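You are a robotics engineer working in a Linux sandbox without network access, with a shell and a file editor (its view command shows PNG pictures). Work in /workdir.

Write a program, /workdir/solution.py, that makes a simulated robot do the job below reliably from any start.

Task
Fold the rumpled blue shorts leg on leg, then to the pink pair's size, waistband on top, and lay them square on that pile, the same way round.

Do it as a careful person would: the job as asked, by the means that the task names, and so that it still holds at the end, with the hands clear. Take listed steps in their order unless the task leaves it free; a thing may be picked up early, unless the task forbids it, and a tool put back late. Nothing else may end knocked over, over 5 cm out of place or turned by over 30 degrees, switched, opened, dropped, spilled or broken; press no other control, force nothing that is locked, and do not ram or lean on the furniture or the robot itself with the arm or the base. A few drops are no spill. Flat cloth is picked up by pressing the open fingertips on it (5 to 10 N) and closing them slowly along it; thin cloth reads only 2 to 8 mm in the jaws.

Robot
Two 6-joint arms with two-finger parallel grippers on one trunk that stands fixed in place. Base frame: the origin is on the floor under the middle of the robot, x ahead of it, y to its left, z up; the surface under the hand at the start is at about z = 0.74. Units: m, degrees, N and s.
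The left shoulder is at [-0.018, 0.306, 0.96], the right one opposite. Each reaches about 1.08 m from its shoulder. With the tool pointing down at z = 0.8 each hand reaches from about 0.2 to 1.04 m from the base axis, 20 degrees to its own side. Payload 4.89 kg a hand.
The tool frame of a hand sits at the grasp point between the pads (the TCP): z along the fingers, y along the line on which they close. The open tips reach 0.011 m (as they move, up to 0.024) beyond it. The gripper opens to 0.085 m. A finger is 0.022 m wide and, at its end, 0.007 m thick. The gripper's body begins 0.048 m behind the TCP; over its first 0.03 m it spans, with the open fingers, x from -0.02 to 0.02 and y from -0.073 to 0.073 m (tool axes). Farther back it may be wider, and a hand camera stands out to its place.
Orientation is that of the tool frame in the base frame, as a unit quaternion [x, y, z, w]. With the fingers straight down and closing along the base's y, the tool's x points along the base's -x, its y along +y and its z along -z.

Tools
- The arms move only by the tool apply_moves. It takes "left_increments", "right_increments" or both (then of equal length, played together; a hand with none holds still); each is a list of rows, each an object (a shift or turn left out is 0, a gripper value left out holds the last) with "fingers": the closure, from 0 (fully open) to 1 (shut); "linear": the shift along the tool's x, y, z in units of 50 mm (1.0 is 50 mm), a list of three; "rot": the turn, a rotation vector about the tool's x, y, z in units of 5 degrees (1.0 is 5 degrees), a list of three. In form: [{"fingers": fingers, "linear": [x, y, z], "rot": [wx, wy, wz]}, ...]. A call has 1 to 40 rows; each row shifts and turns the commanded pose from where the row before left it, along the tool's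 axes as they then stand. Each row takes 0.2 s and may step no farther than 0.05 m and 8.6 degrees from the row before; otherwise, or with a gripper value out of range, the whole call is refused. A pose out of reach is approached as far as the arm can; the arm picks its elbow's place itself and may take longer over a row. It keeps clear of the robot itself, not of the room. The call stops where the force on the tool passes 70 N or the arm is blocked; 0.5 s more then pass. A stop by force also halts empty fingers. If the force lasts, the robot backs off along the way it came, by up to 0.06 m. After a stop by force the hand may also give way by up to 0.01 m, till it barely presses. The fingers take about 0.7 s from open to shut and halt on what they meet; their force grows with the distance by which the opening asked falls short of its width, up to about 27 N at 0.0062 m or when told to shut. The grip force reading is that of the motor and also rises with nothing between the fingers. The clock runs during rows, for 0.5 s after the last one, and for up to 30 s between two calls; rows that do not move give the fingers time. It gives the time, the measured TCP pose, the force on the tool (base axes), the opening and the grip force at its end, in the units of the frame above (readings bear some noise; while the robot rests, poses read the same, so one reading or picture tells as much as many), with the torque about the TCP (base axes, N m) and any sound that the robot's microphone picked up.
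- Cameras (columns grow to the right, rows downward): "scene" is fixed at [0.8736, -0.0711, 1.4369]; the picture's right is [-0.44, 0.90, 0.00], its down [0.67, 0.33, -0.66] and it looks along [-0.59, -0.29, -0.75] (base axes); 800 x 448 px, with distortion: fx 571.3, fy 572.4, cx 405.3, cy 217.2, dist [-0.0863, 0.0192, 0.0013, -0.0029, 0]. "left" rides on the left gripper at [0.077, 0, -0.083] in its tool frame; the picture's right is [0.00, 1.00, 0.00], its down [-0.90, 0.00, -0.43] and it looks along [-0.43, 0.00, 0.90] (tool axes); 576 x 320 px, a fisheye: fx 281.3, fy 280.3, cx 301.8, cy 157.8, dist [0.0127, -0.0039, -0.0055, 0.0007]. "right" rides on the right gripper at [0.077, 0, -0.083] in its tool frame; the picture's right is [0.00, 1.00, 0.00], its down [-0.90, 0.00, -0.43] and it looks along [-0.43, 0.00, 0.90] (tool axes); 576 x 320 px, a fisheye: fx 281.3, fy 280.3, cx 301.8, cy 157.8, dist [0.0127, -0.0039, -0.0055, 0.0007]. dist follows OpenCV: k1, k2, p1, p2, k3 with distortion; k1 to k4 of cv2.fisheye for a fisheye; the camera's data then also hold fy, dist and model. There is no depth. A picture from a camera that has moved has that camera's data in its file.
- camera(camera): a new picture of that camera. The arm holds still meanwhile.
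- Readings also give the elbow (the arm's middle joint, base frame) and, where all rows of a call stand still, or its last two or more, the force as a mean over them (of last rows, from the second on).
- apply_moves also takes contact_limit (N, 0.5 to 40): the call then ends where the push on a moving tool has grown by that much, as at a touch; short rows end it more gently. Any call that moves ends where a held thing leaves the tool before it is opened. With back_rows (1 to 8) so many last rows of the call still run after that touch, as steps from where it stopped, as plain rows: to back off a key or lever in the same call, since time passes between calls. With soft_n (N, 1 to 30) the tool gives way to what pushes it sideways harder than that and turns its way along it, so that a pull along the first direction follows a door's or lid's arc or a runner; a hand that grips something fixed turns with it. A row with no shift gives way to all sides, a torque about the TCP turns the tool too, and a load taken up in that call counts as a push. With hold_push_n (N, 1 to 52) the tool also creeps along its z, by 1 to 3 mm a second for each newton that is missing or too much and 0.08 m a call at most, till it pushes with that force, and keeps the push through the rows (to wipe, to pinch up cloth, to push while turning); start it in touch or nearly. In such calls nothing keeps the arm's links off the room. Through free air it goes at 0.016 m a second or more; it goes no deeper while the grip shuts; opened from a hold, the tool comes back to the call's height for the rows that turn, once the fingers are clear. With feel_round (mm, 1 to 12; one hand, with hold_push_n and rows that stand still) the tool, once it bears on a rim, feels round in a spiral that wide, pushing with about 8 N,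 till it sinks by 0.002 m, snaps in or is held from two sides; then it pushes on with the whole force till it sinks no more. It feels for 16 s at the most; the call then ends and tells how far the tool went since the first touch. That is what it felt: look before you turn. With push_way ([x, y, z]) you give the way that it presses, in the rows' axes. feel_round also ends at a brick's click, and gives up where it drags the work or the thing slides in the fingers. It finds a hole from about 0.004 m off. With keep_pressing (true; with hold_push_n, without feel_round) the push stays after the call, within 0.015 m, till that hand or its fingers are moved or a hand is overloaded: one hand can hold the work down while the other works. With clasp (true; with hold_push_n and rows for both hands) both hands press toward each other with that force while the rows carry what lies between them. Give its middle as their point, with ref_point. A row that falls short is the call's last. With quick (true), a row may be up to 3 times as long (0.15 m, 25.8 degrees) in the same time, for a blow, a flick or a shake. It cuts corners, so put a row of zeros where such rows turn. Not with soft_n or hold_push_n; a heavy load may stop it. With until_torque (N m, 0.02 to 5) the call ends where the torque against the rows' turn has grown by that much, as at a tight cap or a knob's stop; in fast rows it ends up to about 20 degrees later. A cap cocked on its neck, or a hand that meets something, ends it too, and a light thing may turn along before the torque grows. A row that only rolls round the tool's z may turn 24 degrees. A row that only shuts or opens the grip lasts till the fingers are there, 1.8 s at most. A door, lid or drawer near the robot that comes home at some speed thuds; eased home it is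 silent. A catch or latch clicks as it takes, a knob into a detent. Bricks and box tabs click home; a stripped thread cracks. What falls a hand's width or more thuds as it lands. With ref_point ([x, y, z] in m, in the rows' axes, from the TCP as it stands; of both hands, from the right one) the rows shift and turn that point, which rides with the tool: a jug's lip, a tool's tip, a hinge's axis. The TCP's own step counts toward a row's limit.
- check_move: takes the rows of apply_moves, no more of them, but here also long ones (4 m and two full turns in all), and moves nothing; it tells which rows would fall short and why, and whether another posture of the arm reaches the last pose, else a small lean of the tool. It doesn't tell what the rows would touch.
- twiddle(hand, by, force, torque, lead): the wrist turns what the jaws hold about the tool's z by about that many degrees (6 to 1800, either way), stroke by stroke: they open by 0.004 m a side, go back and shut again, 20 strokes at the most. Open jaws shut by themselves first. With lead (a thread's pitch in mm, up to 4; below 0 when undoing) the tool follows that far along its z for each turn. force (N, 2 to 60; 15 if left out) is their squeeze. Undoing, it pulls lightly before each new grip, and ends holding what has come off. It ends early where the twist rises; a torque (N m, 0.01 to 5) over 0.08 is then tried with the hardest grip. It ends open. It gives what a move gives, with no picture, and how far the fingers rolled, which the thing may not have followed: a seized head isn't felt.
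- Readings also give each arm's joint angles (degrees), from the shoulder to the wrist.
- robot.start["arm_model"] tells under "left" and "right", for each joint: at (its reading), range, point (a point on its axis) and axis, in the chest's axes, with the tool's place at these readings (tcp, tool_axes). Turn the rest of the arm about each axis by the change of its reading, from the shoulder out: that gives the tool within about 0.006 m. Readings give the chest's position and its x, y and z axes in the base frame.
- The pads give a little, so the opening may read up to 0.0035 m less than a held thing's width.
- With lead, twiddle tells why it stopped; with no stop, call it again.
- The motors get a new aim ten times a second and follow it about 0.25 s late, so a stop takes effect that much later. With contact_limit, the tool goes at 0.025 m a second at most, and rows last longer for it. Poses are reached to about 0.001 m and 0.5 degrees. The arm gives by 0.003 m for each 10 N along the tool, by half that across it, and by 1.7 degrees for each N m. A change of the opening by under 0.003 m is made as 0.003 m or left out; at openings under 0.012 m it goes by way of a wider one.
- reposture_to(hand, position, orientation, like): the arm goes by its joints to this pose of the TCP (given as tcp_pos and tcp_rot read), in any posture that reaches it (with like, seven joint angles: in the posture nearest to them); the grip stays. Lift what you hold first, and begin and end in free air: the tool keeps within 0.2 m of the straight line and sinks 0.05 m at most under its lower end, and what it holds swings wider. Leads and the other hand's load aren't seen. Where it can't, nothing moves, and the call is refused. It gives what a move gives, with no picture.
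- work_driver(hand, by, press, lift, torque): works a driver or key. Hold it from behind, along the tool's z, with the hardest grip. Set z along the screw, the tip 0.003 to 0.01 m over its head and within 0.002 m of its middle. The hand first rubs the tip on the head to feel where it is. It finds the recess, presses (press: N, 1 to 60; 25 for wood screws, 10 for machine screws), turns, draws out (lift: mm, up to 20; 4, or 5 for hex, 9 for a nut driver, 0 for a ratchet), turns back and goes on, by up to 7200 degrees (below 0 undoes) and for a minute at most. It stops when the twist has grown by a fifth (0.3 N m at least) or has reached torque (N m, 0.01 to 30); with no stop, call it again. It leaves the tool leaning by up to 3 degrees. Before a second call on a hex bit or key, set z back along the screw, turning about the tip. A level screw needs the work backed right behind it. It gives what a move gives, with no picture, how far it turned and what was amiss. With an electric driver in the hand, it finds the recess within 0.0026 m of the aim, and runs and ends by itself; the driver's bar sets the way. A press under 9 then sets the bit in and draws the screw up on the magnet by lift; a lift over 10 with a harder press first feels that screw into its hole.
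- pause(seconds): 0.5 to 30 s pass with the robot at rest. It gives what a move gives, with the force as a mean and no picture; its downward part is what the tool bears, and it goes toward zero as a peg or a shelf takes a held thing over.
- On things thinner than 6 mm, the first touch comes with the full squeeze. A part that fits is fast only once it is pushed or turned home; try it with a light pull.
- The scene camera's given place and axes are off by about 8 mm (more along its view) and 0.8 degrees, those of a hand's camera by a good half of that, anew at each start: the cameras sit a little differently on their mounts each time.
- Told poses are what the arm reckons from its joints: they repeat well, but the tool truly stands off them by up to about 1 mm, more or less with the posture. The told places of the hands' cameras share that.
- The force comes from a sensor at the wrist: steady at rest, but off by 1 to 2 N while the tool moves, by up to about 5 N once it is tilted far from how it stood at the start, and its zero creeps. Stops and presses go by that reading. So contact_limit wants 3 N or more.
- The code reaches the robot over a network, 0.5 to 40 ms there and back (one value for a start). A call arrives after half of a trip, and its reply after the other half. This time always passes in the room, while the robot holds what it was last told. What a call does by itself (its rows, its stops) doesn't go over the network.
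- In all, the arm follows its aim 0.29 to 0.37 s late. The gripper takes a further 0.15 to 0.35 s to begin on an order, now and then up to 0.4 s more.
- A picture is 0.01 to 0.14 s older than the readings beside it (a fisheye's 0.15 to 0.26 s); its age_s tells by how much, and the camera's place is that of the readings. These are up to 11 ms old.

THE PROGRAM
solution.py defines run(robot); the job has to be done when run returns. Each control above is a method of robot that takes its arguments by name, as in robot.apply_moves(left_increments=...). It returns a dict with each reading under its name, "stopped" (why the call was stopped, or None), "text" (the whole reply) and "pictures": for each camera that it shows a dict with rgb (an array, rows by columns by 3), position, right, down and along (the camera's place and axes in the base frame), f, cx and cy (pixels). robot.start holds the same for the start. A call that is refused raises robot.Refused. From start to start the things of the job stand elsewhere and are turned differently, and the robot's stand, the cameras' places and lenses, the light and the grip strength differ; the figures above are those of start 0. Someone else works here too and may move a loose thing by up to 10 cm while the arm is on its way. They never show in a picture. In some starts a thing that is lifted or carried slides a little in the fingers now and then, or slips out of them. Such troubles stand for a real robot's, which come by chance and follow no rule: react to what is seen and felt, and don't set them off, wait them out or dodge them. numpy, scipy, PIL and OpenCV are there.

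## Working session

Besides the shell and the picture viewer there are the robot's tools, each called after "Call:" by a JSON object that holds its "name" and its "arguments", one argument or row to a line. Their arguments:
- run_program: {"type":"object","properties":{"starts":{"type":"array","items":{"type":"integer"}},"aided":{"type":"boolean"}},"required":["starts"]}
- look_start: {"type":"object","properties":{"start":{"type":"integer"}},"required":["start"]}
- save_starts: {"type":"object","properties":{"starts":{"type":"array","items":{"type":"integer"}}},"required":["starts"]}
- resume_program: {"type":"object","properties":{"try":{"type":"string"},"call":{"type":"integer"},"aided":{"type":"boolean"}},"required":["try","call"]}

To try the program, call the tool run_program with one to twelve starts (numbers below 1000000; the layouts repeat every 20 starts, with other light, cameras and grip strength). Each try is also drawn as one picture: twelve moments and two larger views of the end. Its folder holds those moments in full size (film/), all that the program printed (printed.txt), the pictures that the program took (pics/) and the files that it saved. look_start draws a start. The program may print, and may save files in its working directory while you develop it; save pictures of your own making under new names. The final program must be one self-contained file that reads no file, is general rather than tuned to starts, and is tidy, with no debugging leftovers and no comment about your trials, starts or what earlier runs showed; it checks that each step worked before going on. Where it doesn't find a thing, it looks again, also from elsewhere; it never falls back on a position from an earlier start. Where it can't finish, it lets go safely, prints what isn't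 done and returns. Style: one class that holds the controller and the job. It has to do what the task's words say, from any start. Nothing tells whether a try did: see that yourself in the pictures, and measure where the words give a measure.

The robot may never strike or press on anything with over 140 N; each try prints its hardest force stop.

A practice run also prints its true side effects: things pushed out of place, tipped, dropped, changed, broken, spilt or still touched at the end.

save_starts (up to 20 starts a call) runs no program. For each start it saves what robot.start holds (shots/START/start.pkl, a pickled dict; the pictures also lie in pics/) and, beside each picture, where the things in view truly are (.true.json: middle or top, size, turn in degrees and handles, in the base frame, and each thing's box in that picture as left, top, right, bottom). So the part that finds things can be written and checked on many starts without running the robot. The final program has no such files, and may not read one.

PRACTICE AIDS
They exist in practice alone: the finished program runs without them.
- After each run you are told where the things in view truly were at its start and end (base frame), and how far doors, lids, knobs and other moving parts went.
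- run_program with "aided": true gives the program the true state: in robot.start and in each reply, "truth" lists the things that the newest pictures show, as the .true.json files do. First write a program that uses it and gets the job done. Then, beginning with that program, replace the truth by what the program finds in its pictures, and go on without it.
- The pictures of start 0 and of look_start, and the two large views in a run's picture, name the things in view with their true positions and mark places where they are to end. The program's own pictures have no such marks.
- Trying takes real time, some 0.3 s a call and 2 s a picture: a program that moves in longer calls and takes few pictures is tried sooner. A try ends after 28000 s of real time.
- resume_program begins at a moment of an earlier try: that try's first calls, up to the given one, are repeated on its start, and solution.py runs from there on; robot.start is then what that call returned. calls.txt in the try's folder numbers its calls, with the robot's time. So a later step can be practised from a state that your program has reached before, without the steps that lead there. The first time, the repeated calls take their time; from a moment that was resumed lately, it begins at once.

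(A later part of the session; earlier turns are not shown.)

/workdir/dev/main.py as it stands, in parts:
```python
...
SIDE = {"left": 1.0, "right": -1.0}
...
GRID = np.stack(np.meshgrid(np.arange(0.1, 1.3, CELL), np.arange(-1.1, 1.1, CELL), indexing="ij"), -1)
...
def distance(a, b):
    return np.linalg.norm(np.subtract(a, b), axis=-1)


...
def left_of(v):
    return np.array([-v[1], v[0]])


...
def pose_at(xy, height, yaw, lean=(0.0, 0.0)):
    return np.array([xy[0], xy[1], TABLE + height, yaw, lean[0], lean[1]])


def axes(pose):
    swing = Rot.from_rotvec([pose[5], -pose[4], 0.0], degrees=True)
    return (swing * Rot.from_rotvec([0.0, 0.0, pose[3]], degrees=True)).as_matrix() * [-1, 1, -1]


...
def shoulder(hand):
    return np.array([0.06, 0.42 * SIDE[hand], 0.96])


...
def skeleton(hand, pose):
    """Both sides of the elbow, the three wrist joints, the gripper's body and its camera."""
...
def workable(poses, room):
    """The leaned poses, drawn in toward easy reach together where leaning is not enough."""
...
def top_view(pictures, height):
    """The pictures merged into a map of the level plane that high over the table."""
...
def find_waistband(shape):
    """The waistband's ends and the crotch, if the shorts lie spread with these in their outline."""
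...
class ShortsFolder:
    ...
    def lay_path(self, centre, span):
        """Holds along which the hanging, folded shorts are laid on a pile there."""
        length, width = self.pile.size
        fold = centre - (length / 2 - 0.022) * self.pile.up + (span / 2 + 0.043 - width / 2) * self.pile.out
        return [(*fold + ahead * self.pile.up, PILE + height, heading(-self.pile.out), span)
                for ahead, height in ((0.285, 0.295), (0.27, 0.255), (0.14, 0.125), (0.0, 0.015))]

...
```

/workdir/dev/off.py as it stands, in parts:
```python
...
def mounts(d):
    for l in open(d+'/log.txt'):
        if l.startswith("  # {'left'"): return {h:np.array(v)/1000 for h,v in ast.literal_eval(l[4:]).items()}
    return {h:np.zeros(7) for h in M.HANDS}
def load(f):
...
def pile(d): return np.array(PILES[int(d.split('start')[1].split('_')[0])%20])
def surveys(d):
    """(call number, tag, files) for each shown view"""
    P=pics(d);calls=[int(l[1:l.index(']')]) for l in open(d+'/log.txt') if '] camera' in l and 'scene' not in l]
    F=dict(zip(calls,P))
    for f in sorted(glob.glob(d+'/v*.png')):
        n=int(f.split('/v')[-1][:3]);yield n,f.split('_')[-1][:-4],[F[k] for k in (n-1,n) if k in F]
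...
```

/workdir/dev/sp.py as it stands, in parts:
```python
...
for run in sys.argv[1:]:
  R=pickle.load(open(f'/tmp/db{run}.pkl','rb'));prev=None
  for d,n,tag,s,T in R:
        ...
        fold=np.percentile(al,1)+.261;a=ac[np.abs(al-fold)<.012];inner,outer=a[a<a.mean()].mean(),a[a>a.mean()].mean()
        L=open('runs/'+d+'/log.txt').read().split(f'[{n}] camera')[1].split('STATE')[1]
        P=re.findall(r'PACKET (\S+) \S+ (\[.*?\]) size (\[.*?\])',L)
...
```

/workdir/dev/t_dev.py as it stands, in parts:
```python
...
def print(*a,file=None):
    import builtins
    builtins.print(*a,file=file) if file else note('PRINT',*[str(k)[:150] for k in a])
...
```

View /workdir/dev/m1.png

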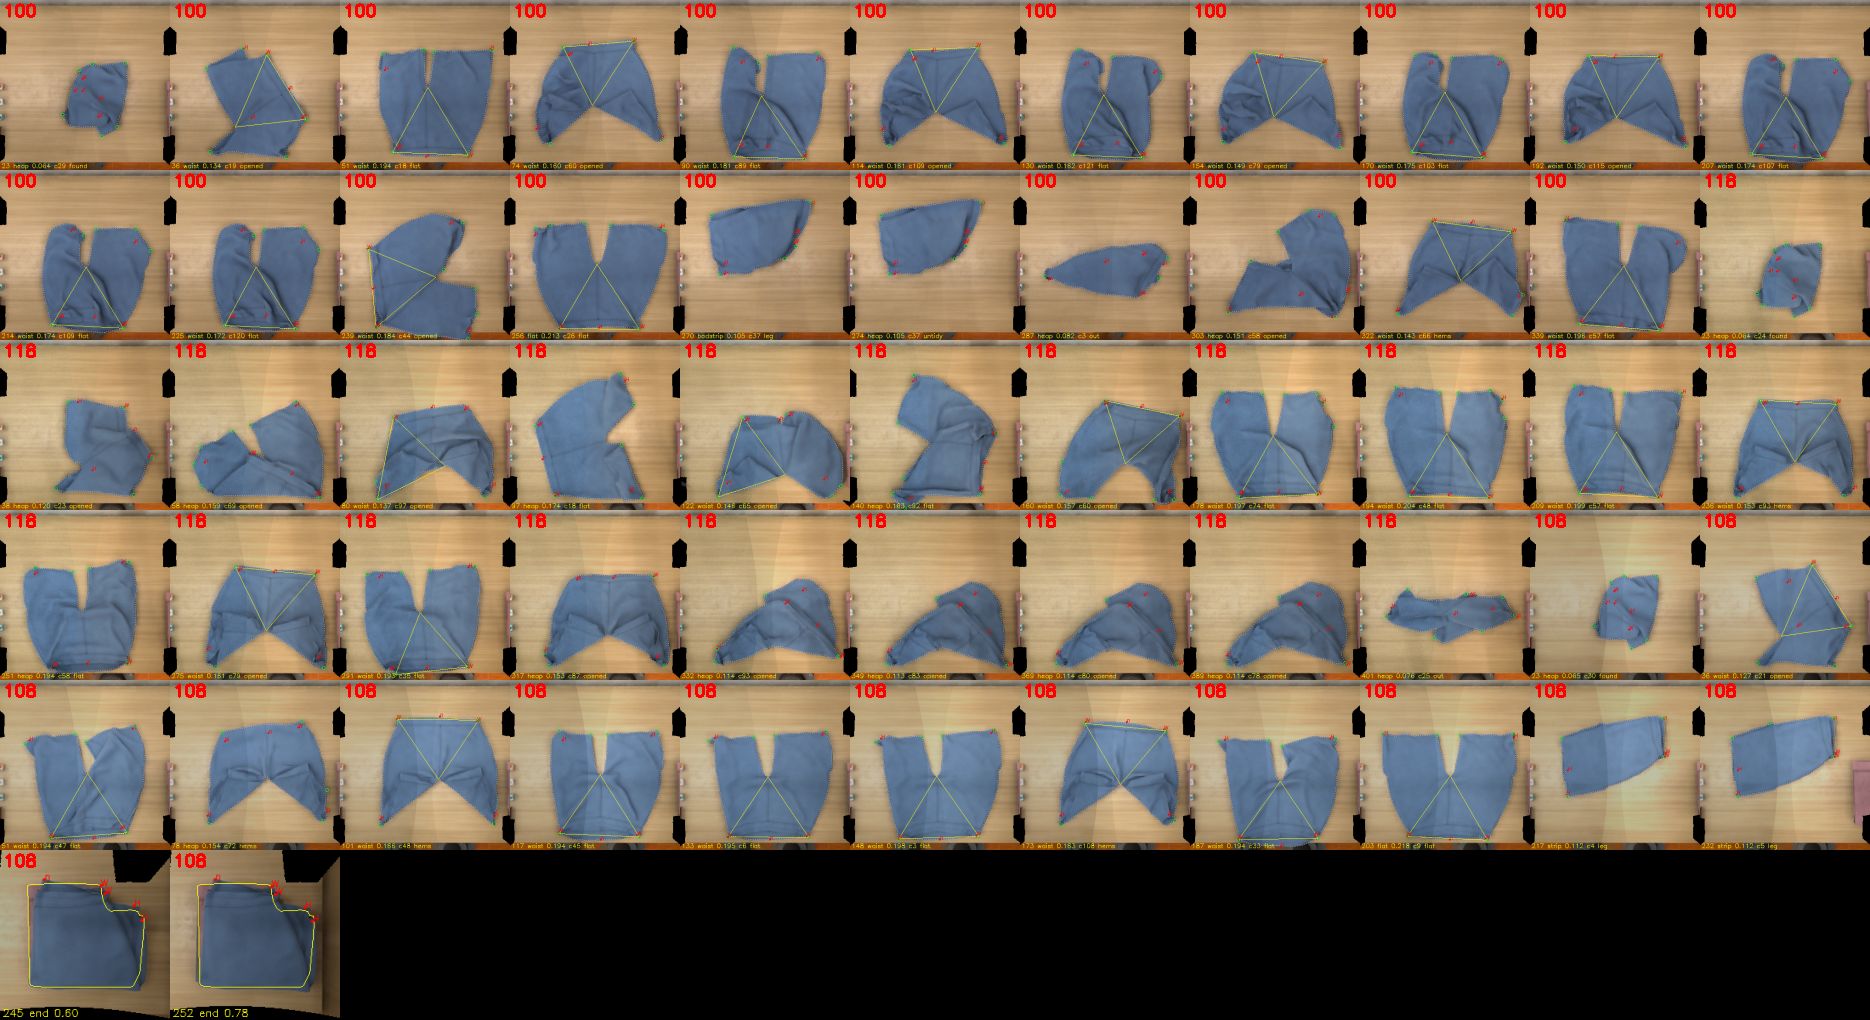

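```bash
cd /workdir && cat > dev/st.py <<'E'
"""flat state + strip pairs, contrast-enhanced"""
import sys,pickle,re;sys.path.insert(0,'/workdir/dev')
from off import *
ims=[]
def im(e,box):
    d,n,tag,s,T=e;g=s.rgb.astype(np.float32);m=np.median(g[170:190,170:190].sum(2));g=np.clip((g/m*330-110)*1.9+120,0,255).astype(np.uint8)[...,::-1].copy()
    if T[0] is not None:
        for k,p in zip('HHWWn',T[0]):
            q=(180-(p[:2]-s.centre)/M.CELL)[::-1].round().astype(int);cv2.circle(g,tuple(map(int,q)),2,(0,0,255),-1)
    g=g[box].copy();cv2.putText(g,f'{d[9:]} {n} {tag}',(2,12),0,.45,(0,0,255),1);return g
for run in sys.argv[1:]:
  R=pickle.load(open(f'/tmp/db{run}.pkl','rb'))
  for a,b in zip(R,R[1:]):
    if 'strip' in b[2] and 'strip' not in a[2]:
        ims.append(np.hstack([cv2.resize(im(a,np.s_[30:330,20:340]),(213,200),interpolation=cv2.INTER_AREA),im(b,np.s_[85:285,50:335])]))
ims+=[ims[0]*0]*(-len(ims)%4)
cv2.imwrite('dev/m1.png',np.vstack([np.hstack(ims[i:i+4]) for i in range(0,len(ims),4)]))
E
python3 dev/st.py 035 034
```

```text
(no output)
```

View /workdir/dev/m1.png

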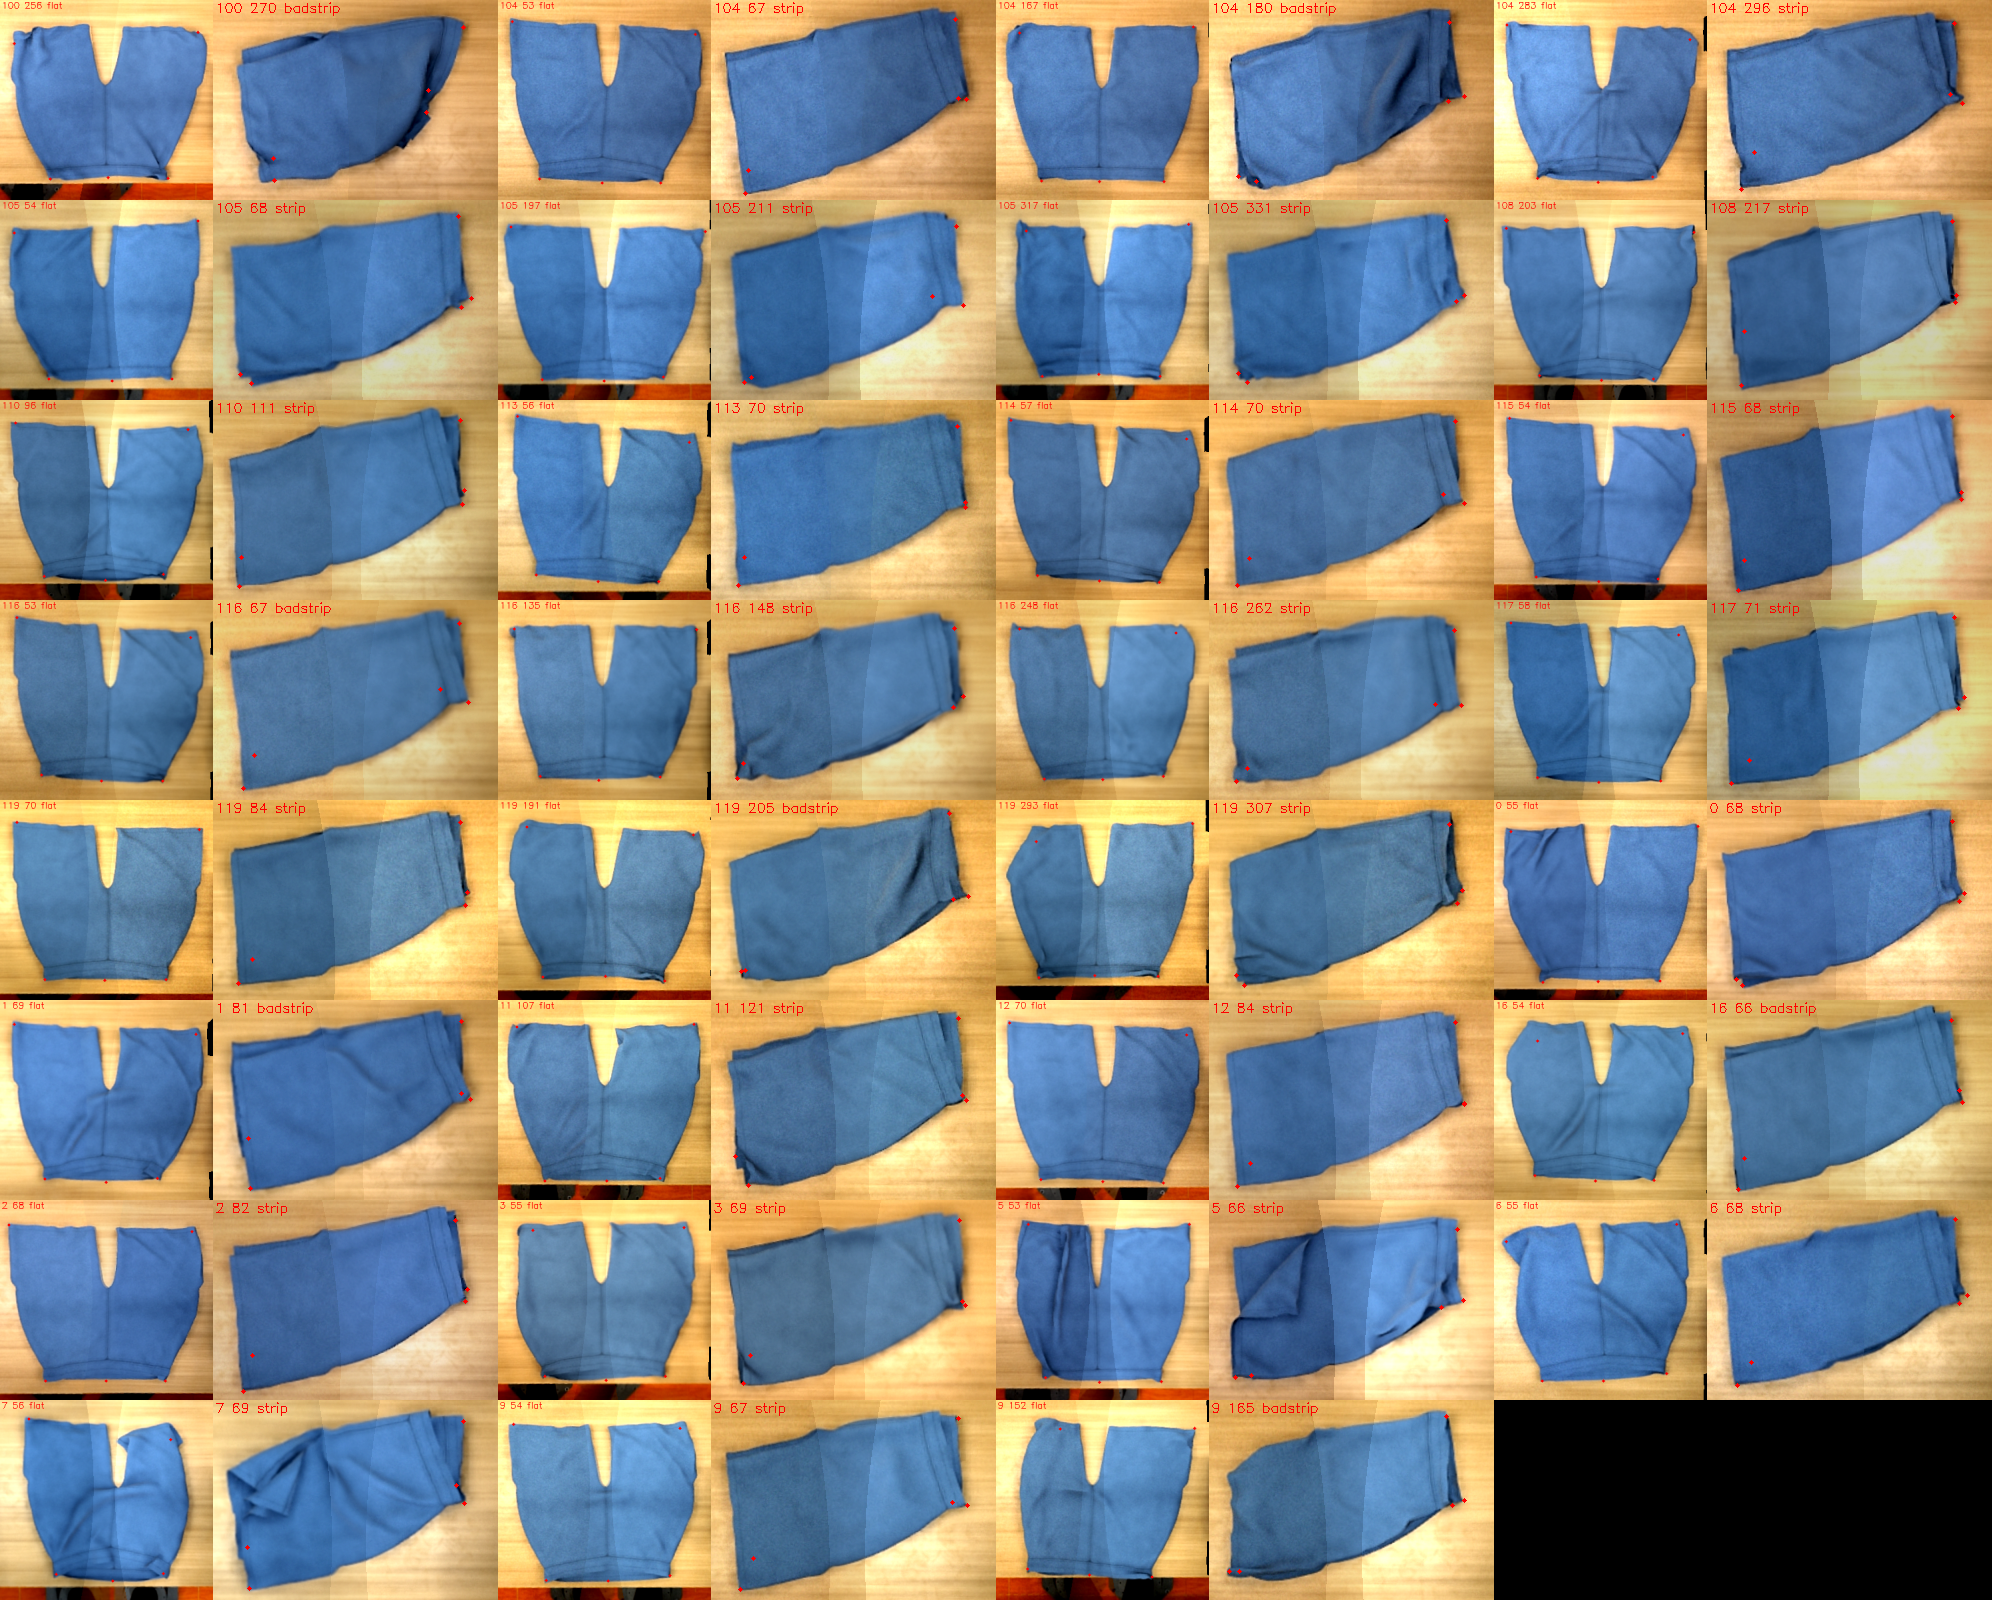

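```bash
cd /workdir; cat > /tmp/a.py <<'E'
import sys,pickle,re;sys.path.insert(0,'/workdir/dev')
from off import *
from scipy import ndimage
ims=[]
for run in ('035','034','032','031'):
  R=pickle.load(open(f'/tmp/db{run}.pkl','rb'))
  for a,b in zip(R,R[1:]):
    if 'strip' in b[2] and 'strip' not in a[2]:
        d,n,tag,s,T=a;w=M.find_waistband(s)
        if not w: continue
        F=[f for k,_,f in surveys('runs/'+d) if k==n][0];v=M.top_view([load(f) for f in F],.008)
        down=w.down;dep=np.arange(-.02,.1,.001);ac=np.arange(-.12,.12,.001)
        P=w.middle+dep[:,None,None]*down+ac[None,:,None]*M.left_of(down)
        g=ndimage.map_coordinates(np.log(v.rgb.sum(2)+15),np.moveaxis((P-M.GRID[0,0])/M.CELL,-1,0),order=1)
        im=np.clip(128+(g-np.median(g[40:]))*500,0,255).astype(np.uint8)[::-1,::-1].copy()
        prof=ndimage.gaussian_filter1d(g[:,80:160].mean(1),1.5);dark=ndimage.grey_closing(prof,15)-prof
        k=(dep>.028)&(dep<.08)
        L=open('runs/'+d+'/log.txt').read().split(f'[{n}] camera')[1].split('STATE')[1]
        ws=re.findall(r'\| r [^|]*? w(\d\.\d|1\d\.\d) ',L)
        W=T[0];face=np.sign(np.cross(W[2,:2]-W[3,:2],down)) if W is not None else 0
        edge=min((s.outline[np.abs((s.outline-w.middle)@M.left_of(down))<.01]-w.middle)@down)
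        print(d,n,b[2][:3],'face',face,'seam %.3f dark %.3f'%(dep[k][dark[k].argmax()],dark[k].max()),'edge %.3f'%edge,'crotch %.3f'%M.distance(w.crotch,w.middle),ws[:3])
        cv2.putText(im,f'{d[9:]} {n} {b[2][:3]} {face:.0f}',(2,12),0,.4,255,1);ims.append(im)
ims+=[ims[0]*0]*(-len(ims)%7)
cv2.imwrite('dev/m1.png',np.vstack([np.hstack(ims[i:i+7]) for i in range(0,len(ims),7)]))
E
python3 /tmp/a.py 2>&1 | grep -v -i deprec | grep start
```

```text
035_start100 256 bad face 1.0 seam 0.041 dark 0.075 edge 0.009 crotch 0.281 ['7.7', '7.3', '7.3']
035_start104 53 str face -1.0 seam 0.062 dark 0.060 edge -0.005 crotch 0.277 ['5.9', '4.5', '4.5']
035_start104 167 bad face 1.0 seam 0.035 dark 0.079 edge -0.000 crotch 0.272 ['4.8', '4.8', '4.8']
035_start104 283 str face -1.0 seam 0.059 dark 0.058 edge -0.008 crotch 0.264 ['4.8', '4.5', '4.5']
035_start105 54 str face 1.0 seam 0.031 dark 0.048 edge -0.004 crotch 0.272 ['7.6', '6.1', '5.1']
035_start105 197 str face -1.0 seam 0.054 dark 0.050 edge -0.002 crotch 0.271 ['6.5', '5.1', '4.7']
035_start105 317 str face 1.0 seam 0.050 dark 0.058 edge 0.011 crotch 0.276 ['6.8', '6.5', '6.5']
035_start108 203 str face -1.0 seam 0.059 dark 0.053 edge -0.000 crotch 0.272 ['5.9', '5.0', '5.0']
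035_start110 96 str face -1.0 seam 0.066 dark 0.046 edge -0.009 crotch 0.267 ['7.6', '4.9', '3.0']
035_start113 56 str face -1.0 seam 0.058 dark 0.054 edge -0.006 crotch 0.276 ['5.2', '4.0', '4.0']
035_start114 57 str face -1.0 seam 0.054 dark 0.057 edge -0.006 crotch 0.271 ['6.8', '6.0', '6.4']
035_start115 54 str face -1.0 seam 0.068 dark 0.049 edge -0.003 crotch 0.281 ['4.4', '4.4', '4.4']
035_start116 53 bad face -1.0 seam 0.059 dark 0.054 edge -0.007 crotch 0.270 ['6.7', '5.5', '5.5']
035_start116 135 str face -1.0 seam 0.057 dark 0.049 edge -0.005 crotch 0.272 ['5.5', '4.3', '4.1']
035_start116 248 str face -1.0 seam 0.050 dark 0.045 edge -0.002 crotch 0.268 ['6.7', '6.0', '5.5']
035_start117 58 str face -1.0 seam 0.062 dark 0.062 edge -0.009 crotch 0.275 ['4.7', '4.7', '4.7']
035_start119 70 str face -1.0 seam 0.055 dark 0.073 edge 0.004 crotch 0.271 ['6.0', '4.7', '4.7']
035_start119 191 bad face 1.0 seam 0.046 dark 0.084 edge 0.009 crotch 0.270 ['6.5', '4.7', '4.7']
035_start119 293 str face 1.0 seam 0.032 dark 0.074 edge -0.000 crotch 0.269 ['5.5', '5.5', '5.5']
034_start0 55 str face 1.0 seam 0.038 dark 0.080 edge 0.002 crotch 0.284 ['4.7', '4.3', '4.7']
034_start1 69 bad face -1.0 seam 0.067 dark 0.056 edge -0.003 crotch 0.267 ['3.9', '3.9', '3.9']
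034_start11 107 str face -1.0 seam 0.074 dark 0.049 edge -0.001 crotch 0.280 ['4.1', '3.1', '2.9']
034_start12 70 str face -1.0 seam 0.058 dark 0.057 edge 0.002 crotch 0.279 ['6.4', '5.2', '5.2']
034_start16 54 bad face -1.0 seam 0.065 dark 0.055 edge -0.005 crotch 0.276 ['4.8', '4.5', '4.5']
034_start2 68 str face -1.0 seam 0.059 dark 0.056 edge 0.005 crotch 0.278 ['7.0', '6.6', '6.2']
034_start3 55 str face -1.0 seam 0.060 dark 0.053 edge -0.009 crotch 0.275 ['4.3', '4.1', '4.3']
034_start5 53 str face 1.0 seam 0.029 dark 0.076 edge -0.001 crotch 0.279 ['4.3', '4.0', '4.0']
034_start6 55 str face -1.0 seam 0.063 dark 0.060 edge -0.008 crotch 0.277 ['4.7', '4.4', '4.4']
034_start7 56 str face -1.0 seam 0.058 dark 0.010 edge -0.011 crotch 0.269 ['2.8', '2.8', '2.8']
034_start9 54 str face -1.0 seam 0.065 dark 0.056 edge -0.006 crotch 0.275 ['6.4', '4.8', '4.3']
034_start9 152 bad face 1.0 seam 0.038 dark 0.065 edge 0.001 crotch 0.269 ['6.4', '6.0', '5.6']
032_start20 53 bad face 1.0 seam 0.037 dark 0.060 edge 0.005 crotch 0.280 ['8.5', '8.2', '3.7']
032_start21 55 bad face -1.0 seam 0.063 dark 0.057 edge -0.009 crotch 0.265 ['4.3', '4.3', '4.3']
032_start23 54 str face -1.0 seam 0.067 dark 0.062 edge -0.009 crotch 0.274 ['6.4', '4.8', '4.8']
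032_start25 68 bad face 1.0 seam 0.076 dark 0.001 edge -0.007 crotch 0.257 ['5.3', '5.3', '5.0']
032_start26 71 bad face -1.0 seam 0.070 dark 0.060 edge -0.003 crotch 0.272 ['8.9', '8.9', '8.3']
032_start27 57 bad face -1.0 seam 0.066 dark 0.055 edge -0.017 crotch 0.269 ['7.6', '7.6', '7.6']
032_start36 71 str face -1.0 seam 0.052 dark 0.061 edge -0.002 crotch 0.267 ['5.2', '4.3', '4.3']
031_start20 139 str face -1.0 seam 0.066 dark 0.050 edge -0.007 crotch 0.276 ['4.1', '4.1', '4.1']
031_start22 84 bad face -1.0 seam 0.056 dark 0.059 edge 0.002 crotch 0.276 ['8.8', '8.5', '8.5']
031_start23 53 bad face 1.0 seam 0.043 dark 0.070 edge 0.008 crotch 0.284 ['4.4', '3.5', '3.5']
031_start30 53 bad face -1.0 seam 0.058 dark 0.058 edge -0.010 crotch 0.271 ['4.8', '4.4', '4.4']
031_start33 111 str face 1.0 seam 0.045 dark 0.071 edge 0.006 crotch 0.275 ['4.8', '4.8', '4.8']
031_start36 123 bad face 1.0 seam 0.036 dark 0.076 edge -0.002 crotch 0.272 ['4.9', '4.9', '4.9']
```

View /workdir/dev/m1.png

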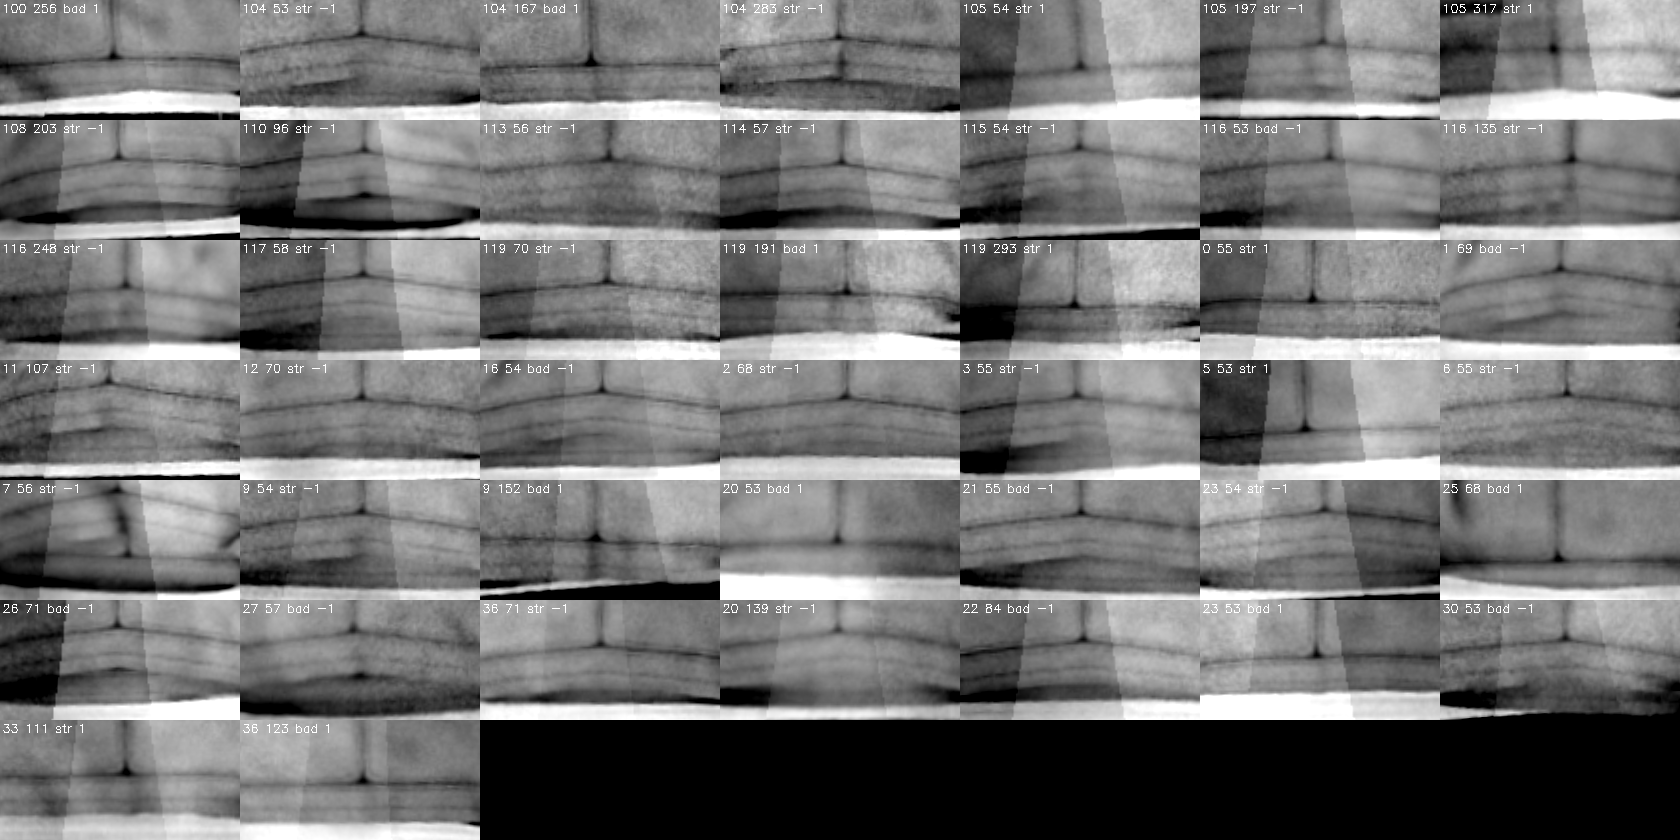

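```bash
cd /workdir && cat dev/kin.py; head -c 600 runs/035_start114/calls.txt; echo; sed -n 91,92p runs/035_start114/calls.txt | cut -c1-400; for d in runs/03[45]_*; do grep -v '^    T' $d/log.txt | grep -A2 'left=18 right=18' | grep 'left=18 right=18' | awk -v d=$d '{if ($9+0>0.8) print d,$0}' | cut -c1-200; done; grep -h 'meet\|out of reach' runs/03[1-5]_*/log.txt | cut -c1-330 | sed 's/F\[[^]]*\]//g' | head -30
```

```text
from core import *
def links(hand, p, R):
    wrist = p - 0.242 * R[:, 2]
    d = wrist - shoulder(hand)
    angle = heading(d) + SIDE[hand] * np.degrees(np.arcsin(min(0.134 / np.hypot(d[0], d[1]), 1.0)))
    out, across = np.append(toward(angle), 0.0), np.append(toward(angle + 90), 0.0)
    inner = -0.134 * SIDE[hand] * across
    knuckle = wrist - 0.1 * unit(np.cross(R[:, 2], across))
    end = knuckle - inner
    r, z = (end - shoulder(hand)) @ out, end[2] - shoulder(hand)[2]
    L = np.hypot(r, z)
    rise = np.arctan2(z, r) + np.arccos(np.clip((0.425 ** 2 + L * L - 0.392 ** 2) / (0.85 * L), -1, 1))
    elbow = shoulder(hand) + 0.425 * (np.cos(rise) * out + [0, 0, np.sin(rise)])
    chain = [shoulder(hand) + inner, elbow + inner, elbow, end, knuckle, wrist, p - 0.083 * R[:, 2], p + R @ [0.077, 0, -0.083]]
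    return np.array(chain)
def pts(c):
    return np.concatenate([np.linspace(a,b,8) for a,b in zip(c,c[1:])])
def gap(a,b):
    A,B=pts(links('left',*a)),pts(links('right',*b));D=np.linalg.norm(A[:,None]-B,axis=2);i,j=np.unravel_index(D.argmin(),D.shape);return D.min(),i/8,j/8
if __name__=='__main__':
    print(links('right',np.array([.4545,-.4855,.9981]),tool()).round(3))
    print(gap((np.array([.369,-.111,1.068]),tool(6)),(np.array([.784,-.093,1.054]),tool(6))))
    print(gap((np.array([.369,-.111,1.093]),tool(6)),(np.array([.784,-.093,1.086]),tool(6))))
    print(gap((np.array([.417,-.327,.856]),tool(6)),(np.array([.836,-.383,.872]),tool(6))))
1 1.7 s apply_moves
2 2.8 s pause
3 2.8 s camera
4 2.8 s camera
5 5.3 s apply_moves
6 6.3 s pause
7 6.4 s camera
8 6.4 s camera
9 9.4 s apply_moves
10 10.5 s pause
11 10.5 s camera
12 10.6 s camera
13 11.7 s apply_moves
14 12.7 s pause
15 12.7 s camera
16 12.8 s camera
17 16.9 s apply_moves
18 17.9 s pause
19 17.9 s camera
20 21.2 s apply_moves
21 22.2 s pause
22 22.3 s camera
23 22.3 s camera
24 26.1 s apply_moves
25 27.8 s apply_moves
26 29.3 s apply_moves
27 38.8 s apply_moves
28 40.5 s apply_moves
29 44.9 s apply_moves
30 45.8 s apply_moves
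31 46.7 s apply_moves
32 47.6 s apply_moves
33 51
91 180.4 s apply_moves
92 182.1 s apply_moves
[40 t=69 r=320] left=8 right=8 | l [0.802, -0.332, 0.852]  w40.1 g0 | r [0.551, -0.527, 0.837]  w40.5 g0 !!left hand out of reach, approached as far as the arm can: row 2 (row 2: joint 3 at its end (1 is at the shoulder); short by 0.013 m and 6.0 degrees)
[48 t=83 r=339] left=7 right=7 | l [0.798, -0.327, 0.849]  w40.1 g0 | r [0.548, -0.523, 0.831]  w40.1 g0 !!left hand out of reach, approached as far as the arm can: row 2 (row 2: joint 3 at its end (1 is at the shoulder); short by 0.016 m and 6.0 degrees)
[56 t=96 r=359] left=7 right=7 | l [0.794, -0.325, 0.85]  w39.4 g0 | r [0.544, -0.518, 0.83]  w39.4 g0 !!left hand out of reach, approached as far as the arm can: row 2 (row 2: joint 3 at its end (1 is at the shoulder); short by 0.017 m and 6.0 degrees)
[41 t=61 r=278] left=5 right=5 | l [0.355, -0.05, 0.829]  w39.6 g0 | r [0.766, 0.057, 0.857]  w39.9 g0 !!right hand out of reach, approached as far as the arm can: row 1 (row 1: the arm would meet the other arm; short by 0.026 m and 1.0 degrees)
[208 t=449 r=1976] left=14 right=14 quick=True | l [0.347, -0.391, 0.88]  w40.0 g0 | r [0.736, -0.471, 0.873]  w40.5 g0 !!left hand out of reach, approached as far as the arm can: row 14 (row 14: the arm would meet the other arm; short by 0.029 m and 7.0 degrees) !!right hand out of reach, appro
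[210 t=451 r=1978] left=3 right=3 | l [0.348, -0.39, 0.964]  w50.8 g0 | r [0.733, -0.471, 0.973]  w51.3 g0 !!left hand out of reach, approached as far as the arm can: row 3 (row 3: the arm would meet the other arm; short by 0.017 m and 1.0 degrees)
[91 t=180 r=962] left=18 right=18 | l [0.341, -0.439, 0.835]  w6.4 g20 | r [0.326, -0.643, 0.823]  w7.6 g30 !!left hand out of reach, approached as far as the arm can: row 17 (row 17: the arm would meet the other arm; short by 0.017 m and 0.0 degrees)
[283 t=633 r=2803] left=18 right=18 | l [0.345, -0.449, 0.837]  w6.5 g20 | r [0.329, -0.66, 0.823]  w7.9 g18 !!left hand out of reach, approached as far as the arm can: row 17 (row 17: the arm would meet the other arm; short by 0.021 m and 1.0 degrees)
```

```bash
cd /workdir && python3 - <<'E'
import glob,re
for d in sorted(glob.glob('runs/03[145]_*')):
    L=[l for l in open(d+'/log.txt') if not l.startswith('    T')]
    for i,l in enumerate(L):
        if 'seen pile' in l: sp=l.split('pile')[1].split(']')[0]
        if 'left=18 right=18' in l and 'left=18 right=18' in L[i-2]:
            P=[k for k in L[i:i+12] if 'PACKET' in k]
            print(d[5:].replace('start',''),sp,'top',*re.findall(r'[lr] (\[.*?\])',L[i-1]),'end',*re.findall(r'[lr] (\[.*?\])',l),P[0][36:58] if P else 'SHORT')
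E
cat > /tmp/a.py <<'E'
import sys,pickle,re;sys.path.insert(0,'/workdir/dev')
from off import *
np.set_printoptions(precision=3,suppress=True,linewidth=200)
def full(h,p):
    b=M.skeleton(h,p);return np.vstack([M.shoulder(h)+(b[0]-b[1]),b])
def gap(P):
    A,B=(np.linspace(c[:-1],c[1:],8,endpoint=False,axis=1).reshape(-1,3) for c in (full(h,P[h]) for h in M.HANDS))
    A=np.vstack([A,full('left',P['left'])[-1]]);B=np.vstack([B,full('right',P['right'])[-1]])
    D=M.distance(A[:,None],B);i,j=np.unravel_index(D.argmin(),D.shape);i2,j2=np.unravel_index(D[:,:8].argmin(),(len(A),8))
    return '%.3f %.1f %.1f | upper %.3f %.1f %.1f'%(D.min(),i/8,j/8,D[:,:8].min(),i2/8,j2/8)
for home,c in (((.422,-.616),(.42,-.547)),((.422,-.666),(.421,-.558)),((.422,-.566),(.42,-.558)),((.422,-.366),(.42,-.36)),((.472,-.666),(.47,-.54)),((.472,-.566),(.47,-.56)),((.472,-.416),(.47,-.41))):
  for yaws in ((-90,-90),(90,-90),(-90,90),(90,90)):
    h=np.array(home);j=M.ShortsFolder(NS(start={}));j.room=NS(near=h[0]-.222,back=h[0]+.46,side=h[1]-.171,left=h[1]+.84);j.pile=NS(centre=np.array(c),size=np.array([.268,.3]),up=np.array([1,0]),out=np.array([0,-1]))
    x,y,z,a,span=j.lay_path(j.pile.centre,.205)[-1]
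    P=M.workable({k:M.pose_at((x,y+M.SIDE[k]*span/2),z,yw) for k,yw in zip(M.HANDS,yaws)},j.room)
    if yaws[0]==-90: print(home,yaws,P['left'],P['right'],gap(P),(P['left'][:3]-.023*M.axes(P['left'])[:,2]))
print(gap({'left':M.pose_at((.347,-.391),.12,-60),'right':M.pose_at((.736,-.471),.11,0)}))
print(gap({'left':M.pose_at((.355,-.05),.07,-60),'right':M.pose_at((.766,.057),.1,0)}))
E
python3 /tmp/a.py
```

```text
031_20  [ 0.5248 -0.5172 top [0.689, -0.4, 1.081] [0.696, -0.617, 1.092] end [0.419, -0.41, 0.815] [0.417, -0.622, 0.812] [-0. -4.  7.  8.] size
031_33  [ 0.47  -0.408 top [0.64, -0.298, 1.087] [0.645, -0.498, 1.088] end [0.364, -0.299, 0.813] [0.358, -0.501, 0.81] [ 2. -4. -2. 14.] size
034_0  [ 0.524 -0.518 top [0.682, -0.397, 1.082] [0.692, -0.604, 1.09] end [0.412, -0.411, 0.817] [0.413, -0.61, 0.812] [ 20.  -0.  12. -20.] 
034_11  [ 0.5729 -0.4588 top [0.734, -0.341, 1.082] [0.746, -0.558, 1.09] end [0.463, -0.353, 0.813] [0.461, -0.561, 0.813] [ 2.  0.  1. 13.] size
034_12  [ 0.522 -0.458 top [0.686, -0.34, 1.087] [0.696, -0.544, 1.088] end [0.412, -0.346, 0.813] [0.41, -0.544, 0.81] [ 2. -2.  8.  6.] size
034_2  [ 0.473 -0.56  top [0.633, -0.439, 1.08] [0.643, -0.65, 1.092] end [0.367, -0.45, 0.814] [0.358, -0.654, 0.811] [ 4.  4.  0. 16.] size
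034_3  [ 0.522 -0.498 top [0.684, -0.381, 1.083] [0.694, -0.594, 1.09] end [0.415, -0.389, 0.813] [0.412, -0.595, 0.811] [-2.  4.  6.  2.] size
034_5  [ 0.573 -0.468 top [0.736, -0.347, 1.085] [0.746, -0.567, 1.09] end [0.464, -0.36, 0.813] [0.463, -0.569, 0.81] [-4.  0. 22. -4.] size
034_6  [ 0.42  -0.359 top [0.595, -0.246, 1.086] [0.588, -0.441, 1.089] end [0.307, -0.245, 0.813] [0.315, -0.441, 0.812] [ 4.  4.  6. -2.] size
034_7  [ 0.622 -0.397 top [0.785, -0.281, 1.085] [0.797, -0.492, 1.089] end [0.514, -0.288, 0.813] [0.512, -0.495, 0.81] [14.  8.  6.  4.] size
034_9  [ 0.569 -0.41  top [0.735, -0.296, 1.085] [0.742, -0.497, 1.09] end [0.461, -0.301, 0.814] [0.455, -0.502, 0.811] [10.  6. -6. 22.] size
035_108  [ 0.622 -0.397 top [0.782, -0.28, 1.083] [0.795, -0.492, 1.09] end [0.514, -0.288, 0.812] [0.511, -0.496, 0.812] [ 8. -6.  8.  4.] size
035_113  [ 0.471 -0.409 top [0.64, -0.298, 1.086] [0.647, -0.5, 1.086] end [0.363, -0.297, 0.812] [0.362, -0.502, 0.811] [ 4. -6.  0.  0.] size
035_114  [ 0.42  -0.547 top [0.583, -0.429, 1.085] [0.592, -0.641, 1.09] end [0.341, -0.439, 0.835] [0.326, -0.643, 0.823] SHORT
035_115  [ 0.519 -0.46  top [0.683, -0.343, 1.084] [0.69, -0.552, 1.089] end [0.411, -0.351, 0.813] [0.407, -0.558, 0.81] [ 2. -6.  2. 14.] size
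035_116  [ 0.421 -0.558 top [0.589, -0.44, 1.084] [0.597, -0.658, 1.089] end [0.345, -0.449, 0.837] [0.329, -0.66, 0.823] SHORT
035_117  [ 0.421 -0.561 top [0.587, -0.442, 1.083] [0.592, -0.654, 1.088] end [0.318, -0.448, 0.812] [0.311, -0.654, 0.81] [ 4. -6. -4. 10.] size
035_119  [ 0.471 -0.54  top [0.633, -0.421, 1.084] [0.646, -0.636, 1.092] end [0.364, -0.434, 0.814] [0.362, -0.644, 0.812] [ 4. -6.  2. -2.] size
(0.422, -0.616) (-90, -90) [  0.308  -0.44    0.787 -90.     -0.756  -2.281] [  0.308  -0.645   0.787 -90.      0.271   2.116] 0.092 4.0 0.2 | upper 0.092 4.0 0.2 [ 0.308 -0.439  0.81 ]
(0.422, -0.616) (-90, 90) [  0.308  -0.44    0.787 -90.     -0.756  -2.281] [ 0.308 -0.645  0.787 90.     0.271  2.116] 0.092 4.0 0.2 | upper 0.092 4.0 0.2 [ 0.308 -0.439  0.81 ]
(0.422, -0.666) (-90, -90) [  0.309  -0.451   0.787 -90.     -0.763  -2.354] [  0.309  -0.656   0.787 -90.      0.285   2.202] 0.090 4.0 0.2 | upper 0.090 4.0 0.2 [ 0.309 -0.45   0.81 ]
(0.422, -0.666) (-90, 90) [  0.309  -0.451   0.787 -90.     -0.763  -2.354] [ 0.309 -0.656  0.787 90.     0.285  2.202] 0.090 4.0 0.2 | upper 0.090 4.0 0.2 [ 0.309 -0.45   0.81 ]
(0.422, -0.566) (-90, -90) [  0.308  -0.451   0.787 -90.     -1.433  -3.905] [  0.308  -0.656   0.787 -90.      0.598   0.255] 0.094 4.0 0.2 | upper 0.094 4.0 0.2 [ 0.309 -0.449  0.81 ]
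(0.422, -0.566) (-90, 90) [  0.308  -0.451   0.787 -90.    -12.094 -13.347] [  0.308  -0.656   0.787  90.     -0.554 -15.738] 0.136 5.4 4.0 | upper 0.147 4.0 0.1 [ 0.313 -0.446  0.809]
(0.422, -0.366) (-90, -90) [  0.308  -0.253   0.787 -90.     -2.201 -12.056] [  0.308  -0.458   0.787 -90.     -9.732 -23.157] 0.114 6.0 7.0 | upper 0.233 5.6 0.0 [ 0.309 -0.248  0.809]
(0.422, -0.366) (-90, 90) [  0.308  -0.253   0.787 -90.     -2.192 -12.057] [  0.308  -0.458   0.787  90.     -9.732 -23.157] 0.138 5.2 4.4 | upper 0.233 5.6 0.0 [ 0.309 -0.248  0.809]
(0.472, -0.666) (-90, -90) [  0.358  -0.433   0.787 -90.     -0.445  -1.025] [  0.358  -0.638   0.787 -90.      0.216   0.888] 0.132 5.9 7.0 | upper 0.137 4.0 0.2 [ 0.358 -0.433  0.81 ]
(0.472, -0.666) (-90, 90) [  0.358  -0.433   0.787 -90.     -0.445  -1.025] [ 0.358 -0.638  0.787 90.     0.216  0.888] 0.137 4.0 0.2 | upper 0.137 4.0 0.2 [ 0.358 -0.433  0.81 ]
(0.472, -0.566) (-90, -90) [  0.358  -0.453   0.787 -90.      1.505  -3.379] [  0.358  -0.658   0.787 -90.     -0.069  -0.206] 0.127 4.0 0.2 | upper 0.127 4.0 0.2 [ 0.357 -0.452  0.81 ]
(0.472, -0.566) (-90, 90) [  0.358  -0.453   0.787 -90.     -8.723  -7.156] [  0.358  -0.658   0.787  90.      6.769 -17.425] 0.136 5.4 4.0 | upper 0.170 4.0 0.2 [ 0.361 -0.45   0.81 ]
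(0.472, -0.416) (-90, -90) [  0.358  -0.303   0.787 -90.     -2.064  -3.092] [  0.358  -0.508   0.787 -90.     -0.028 -13.221] 0.111 6.0 7.0 | upper 0.209 4.0 0.2 [ 0.359 -0.302  0.81 ]
(0.472, -0.416) (-90, 90) [  0.358  -0.303   0.787 -90.     -3.256  -6.141] [  0.358  -0.508   0.787  90.     -0.376 -17.453] 0.139 5.2 4.4 | upper 0.222 4.0 0.2 [ 0.359 -0.301  0.81 ]
0.092 4.0 0.6 | upper 0.092 4.0 0.6
0.152 5.0 1.0 | upper 0.159 5.0 0.9
```

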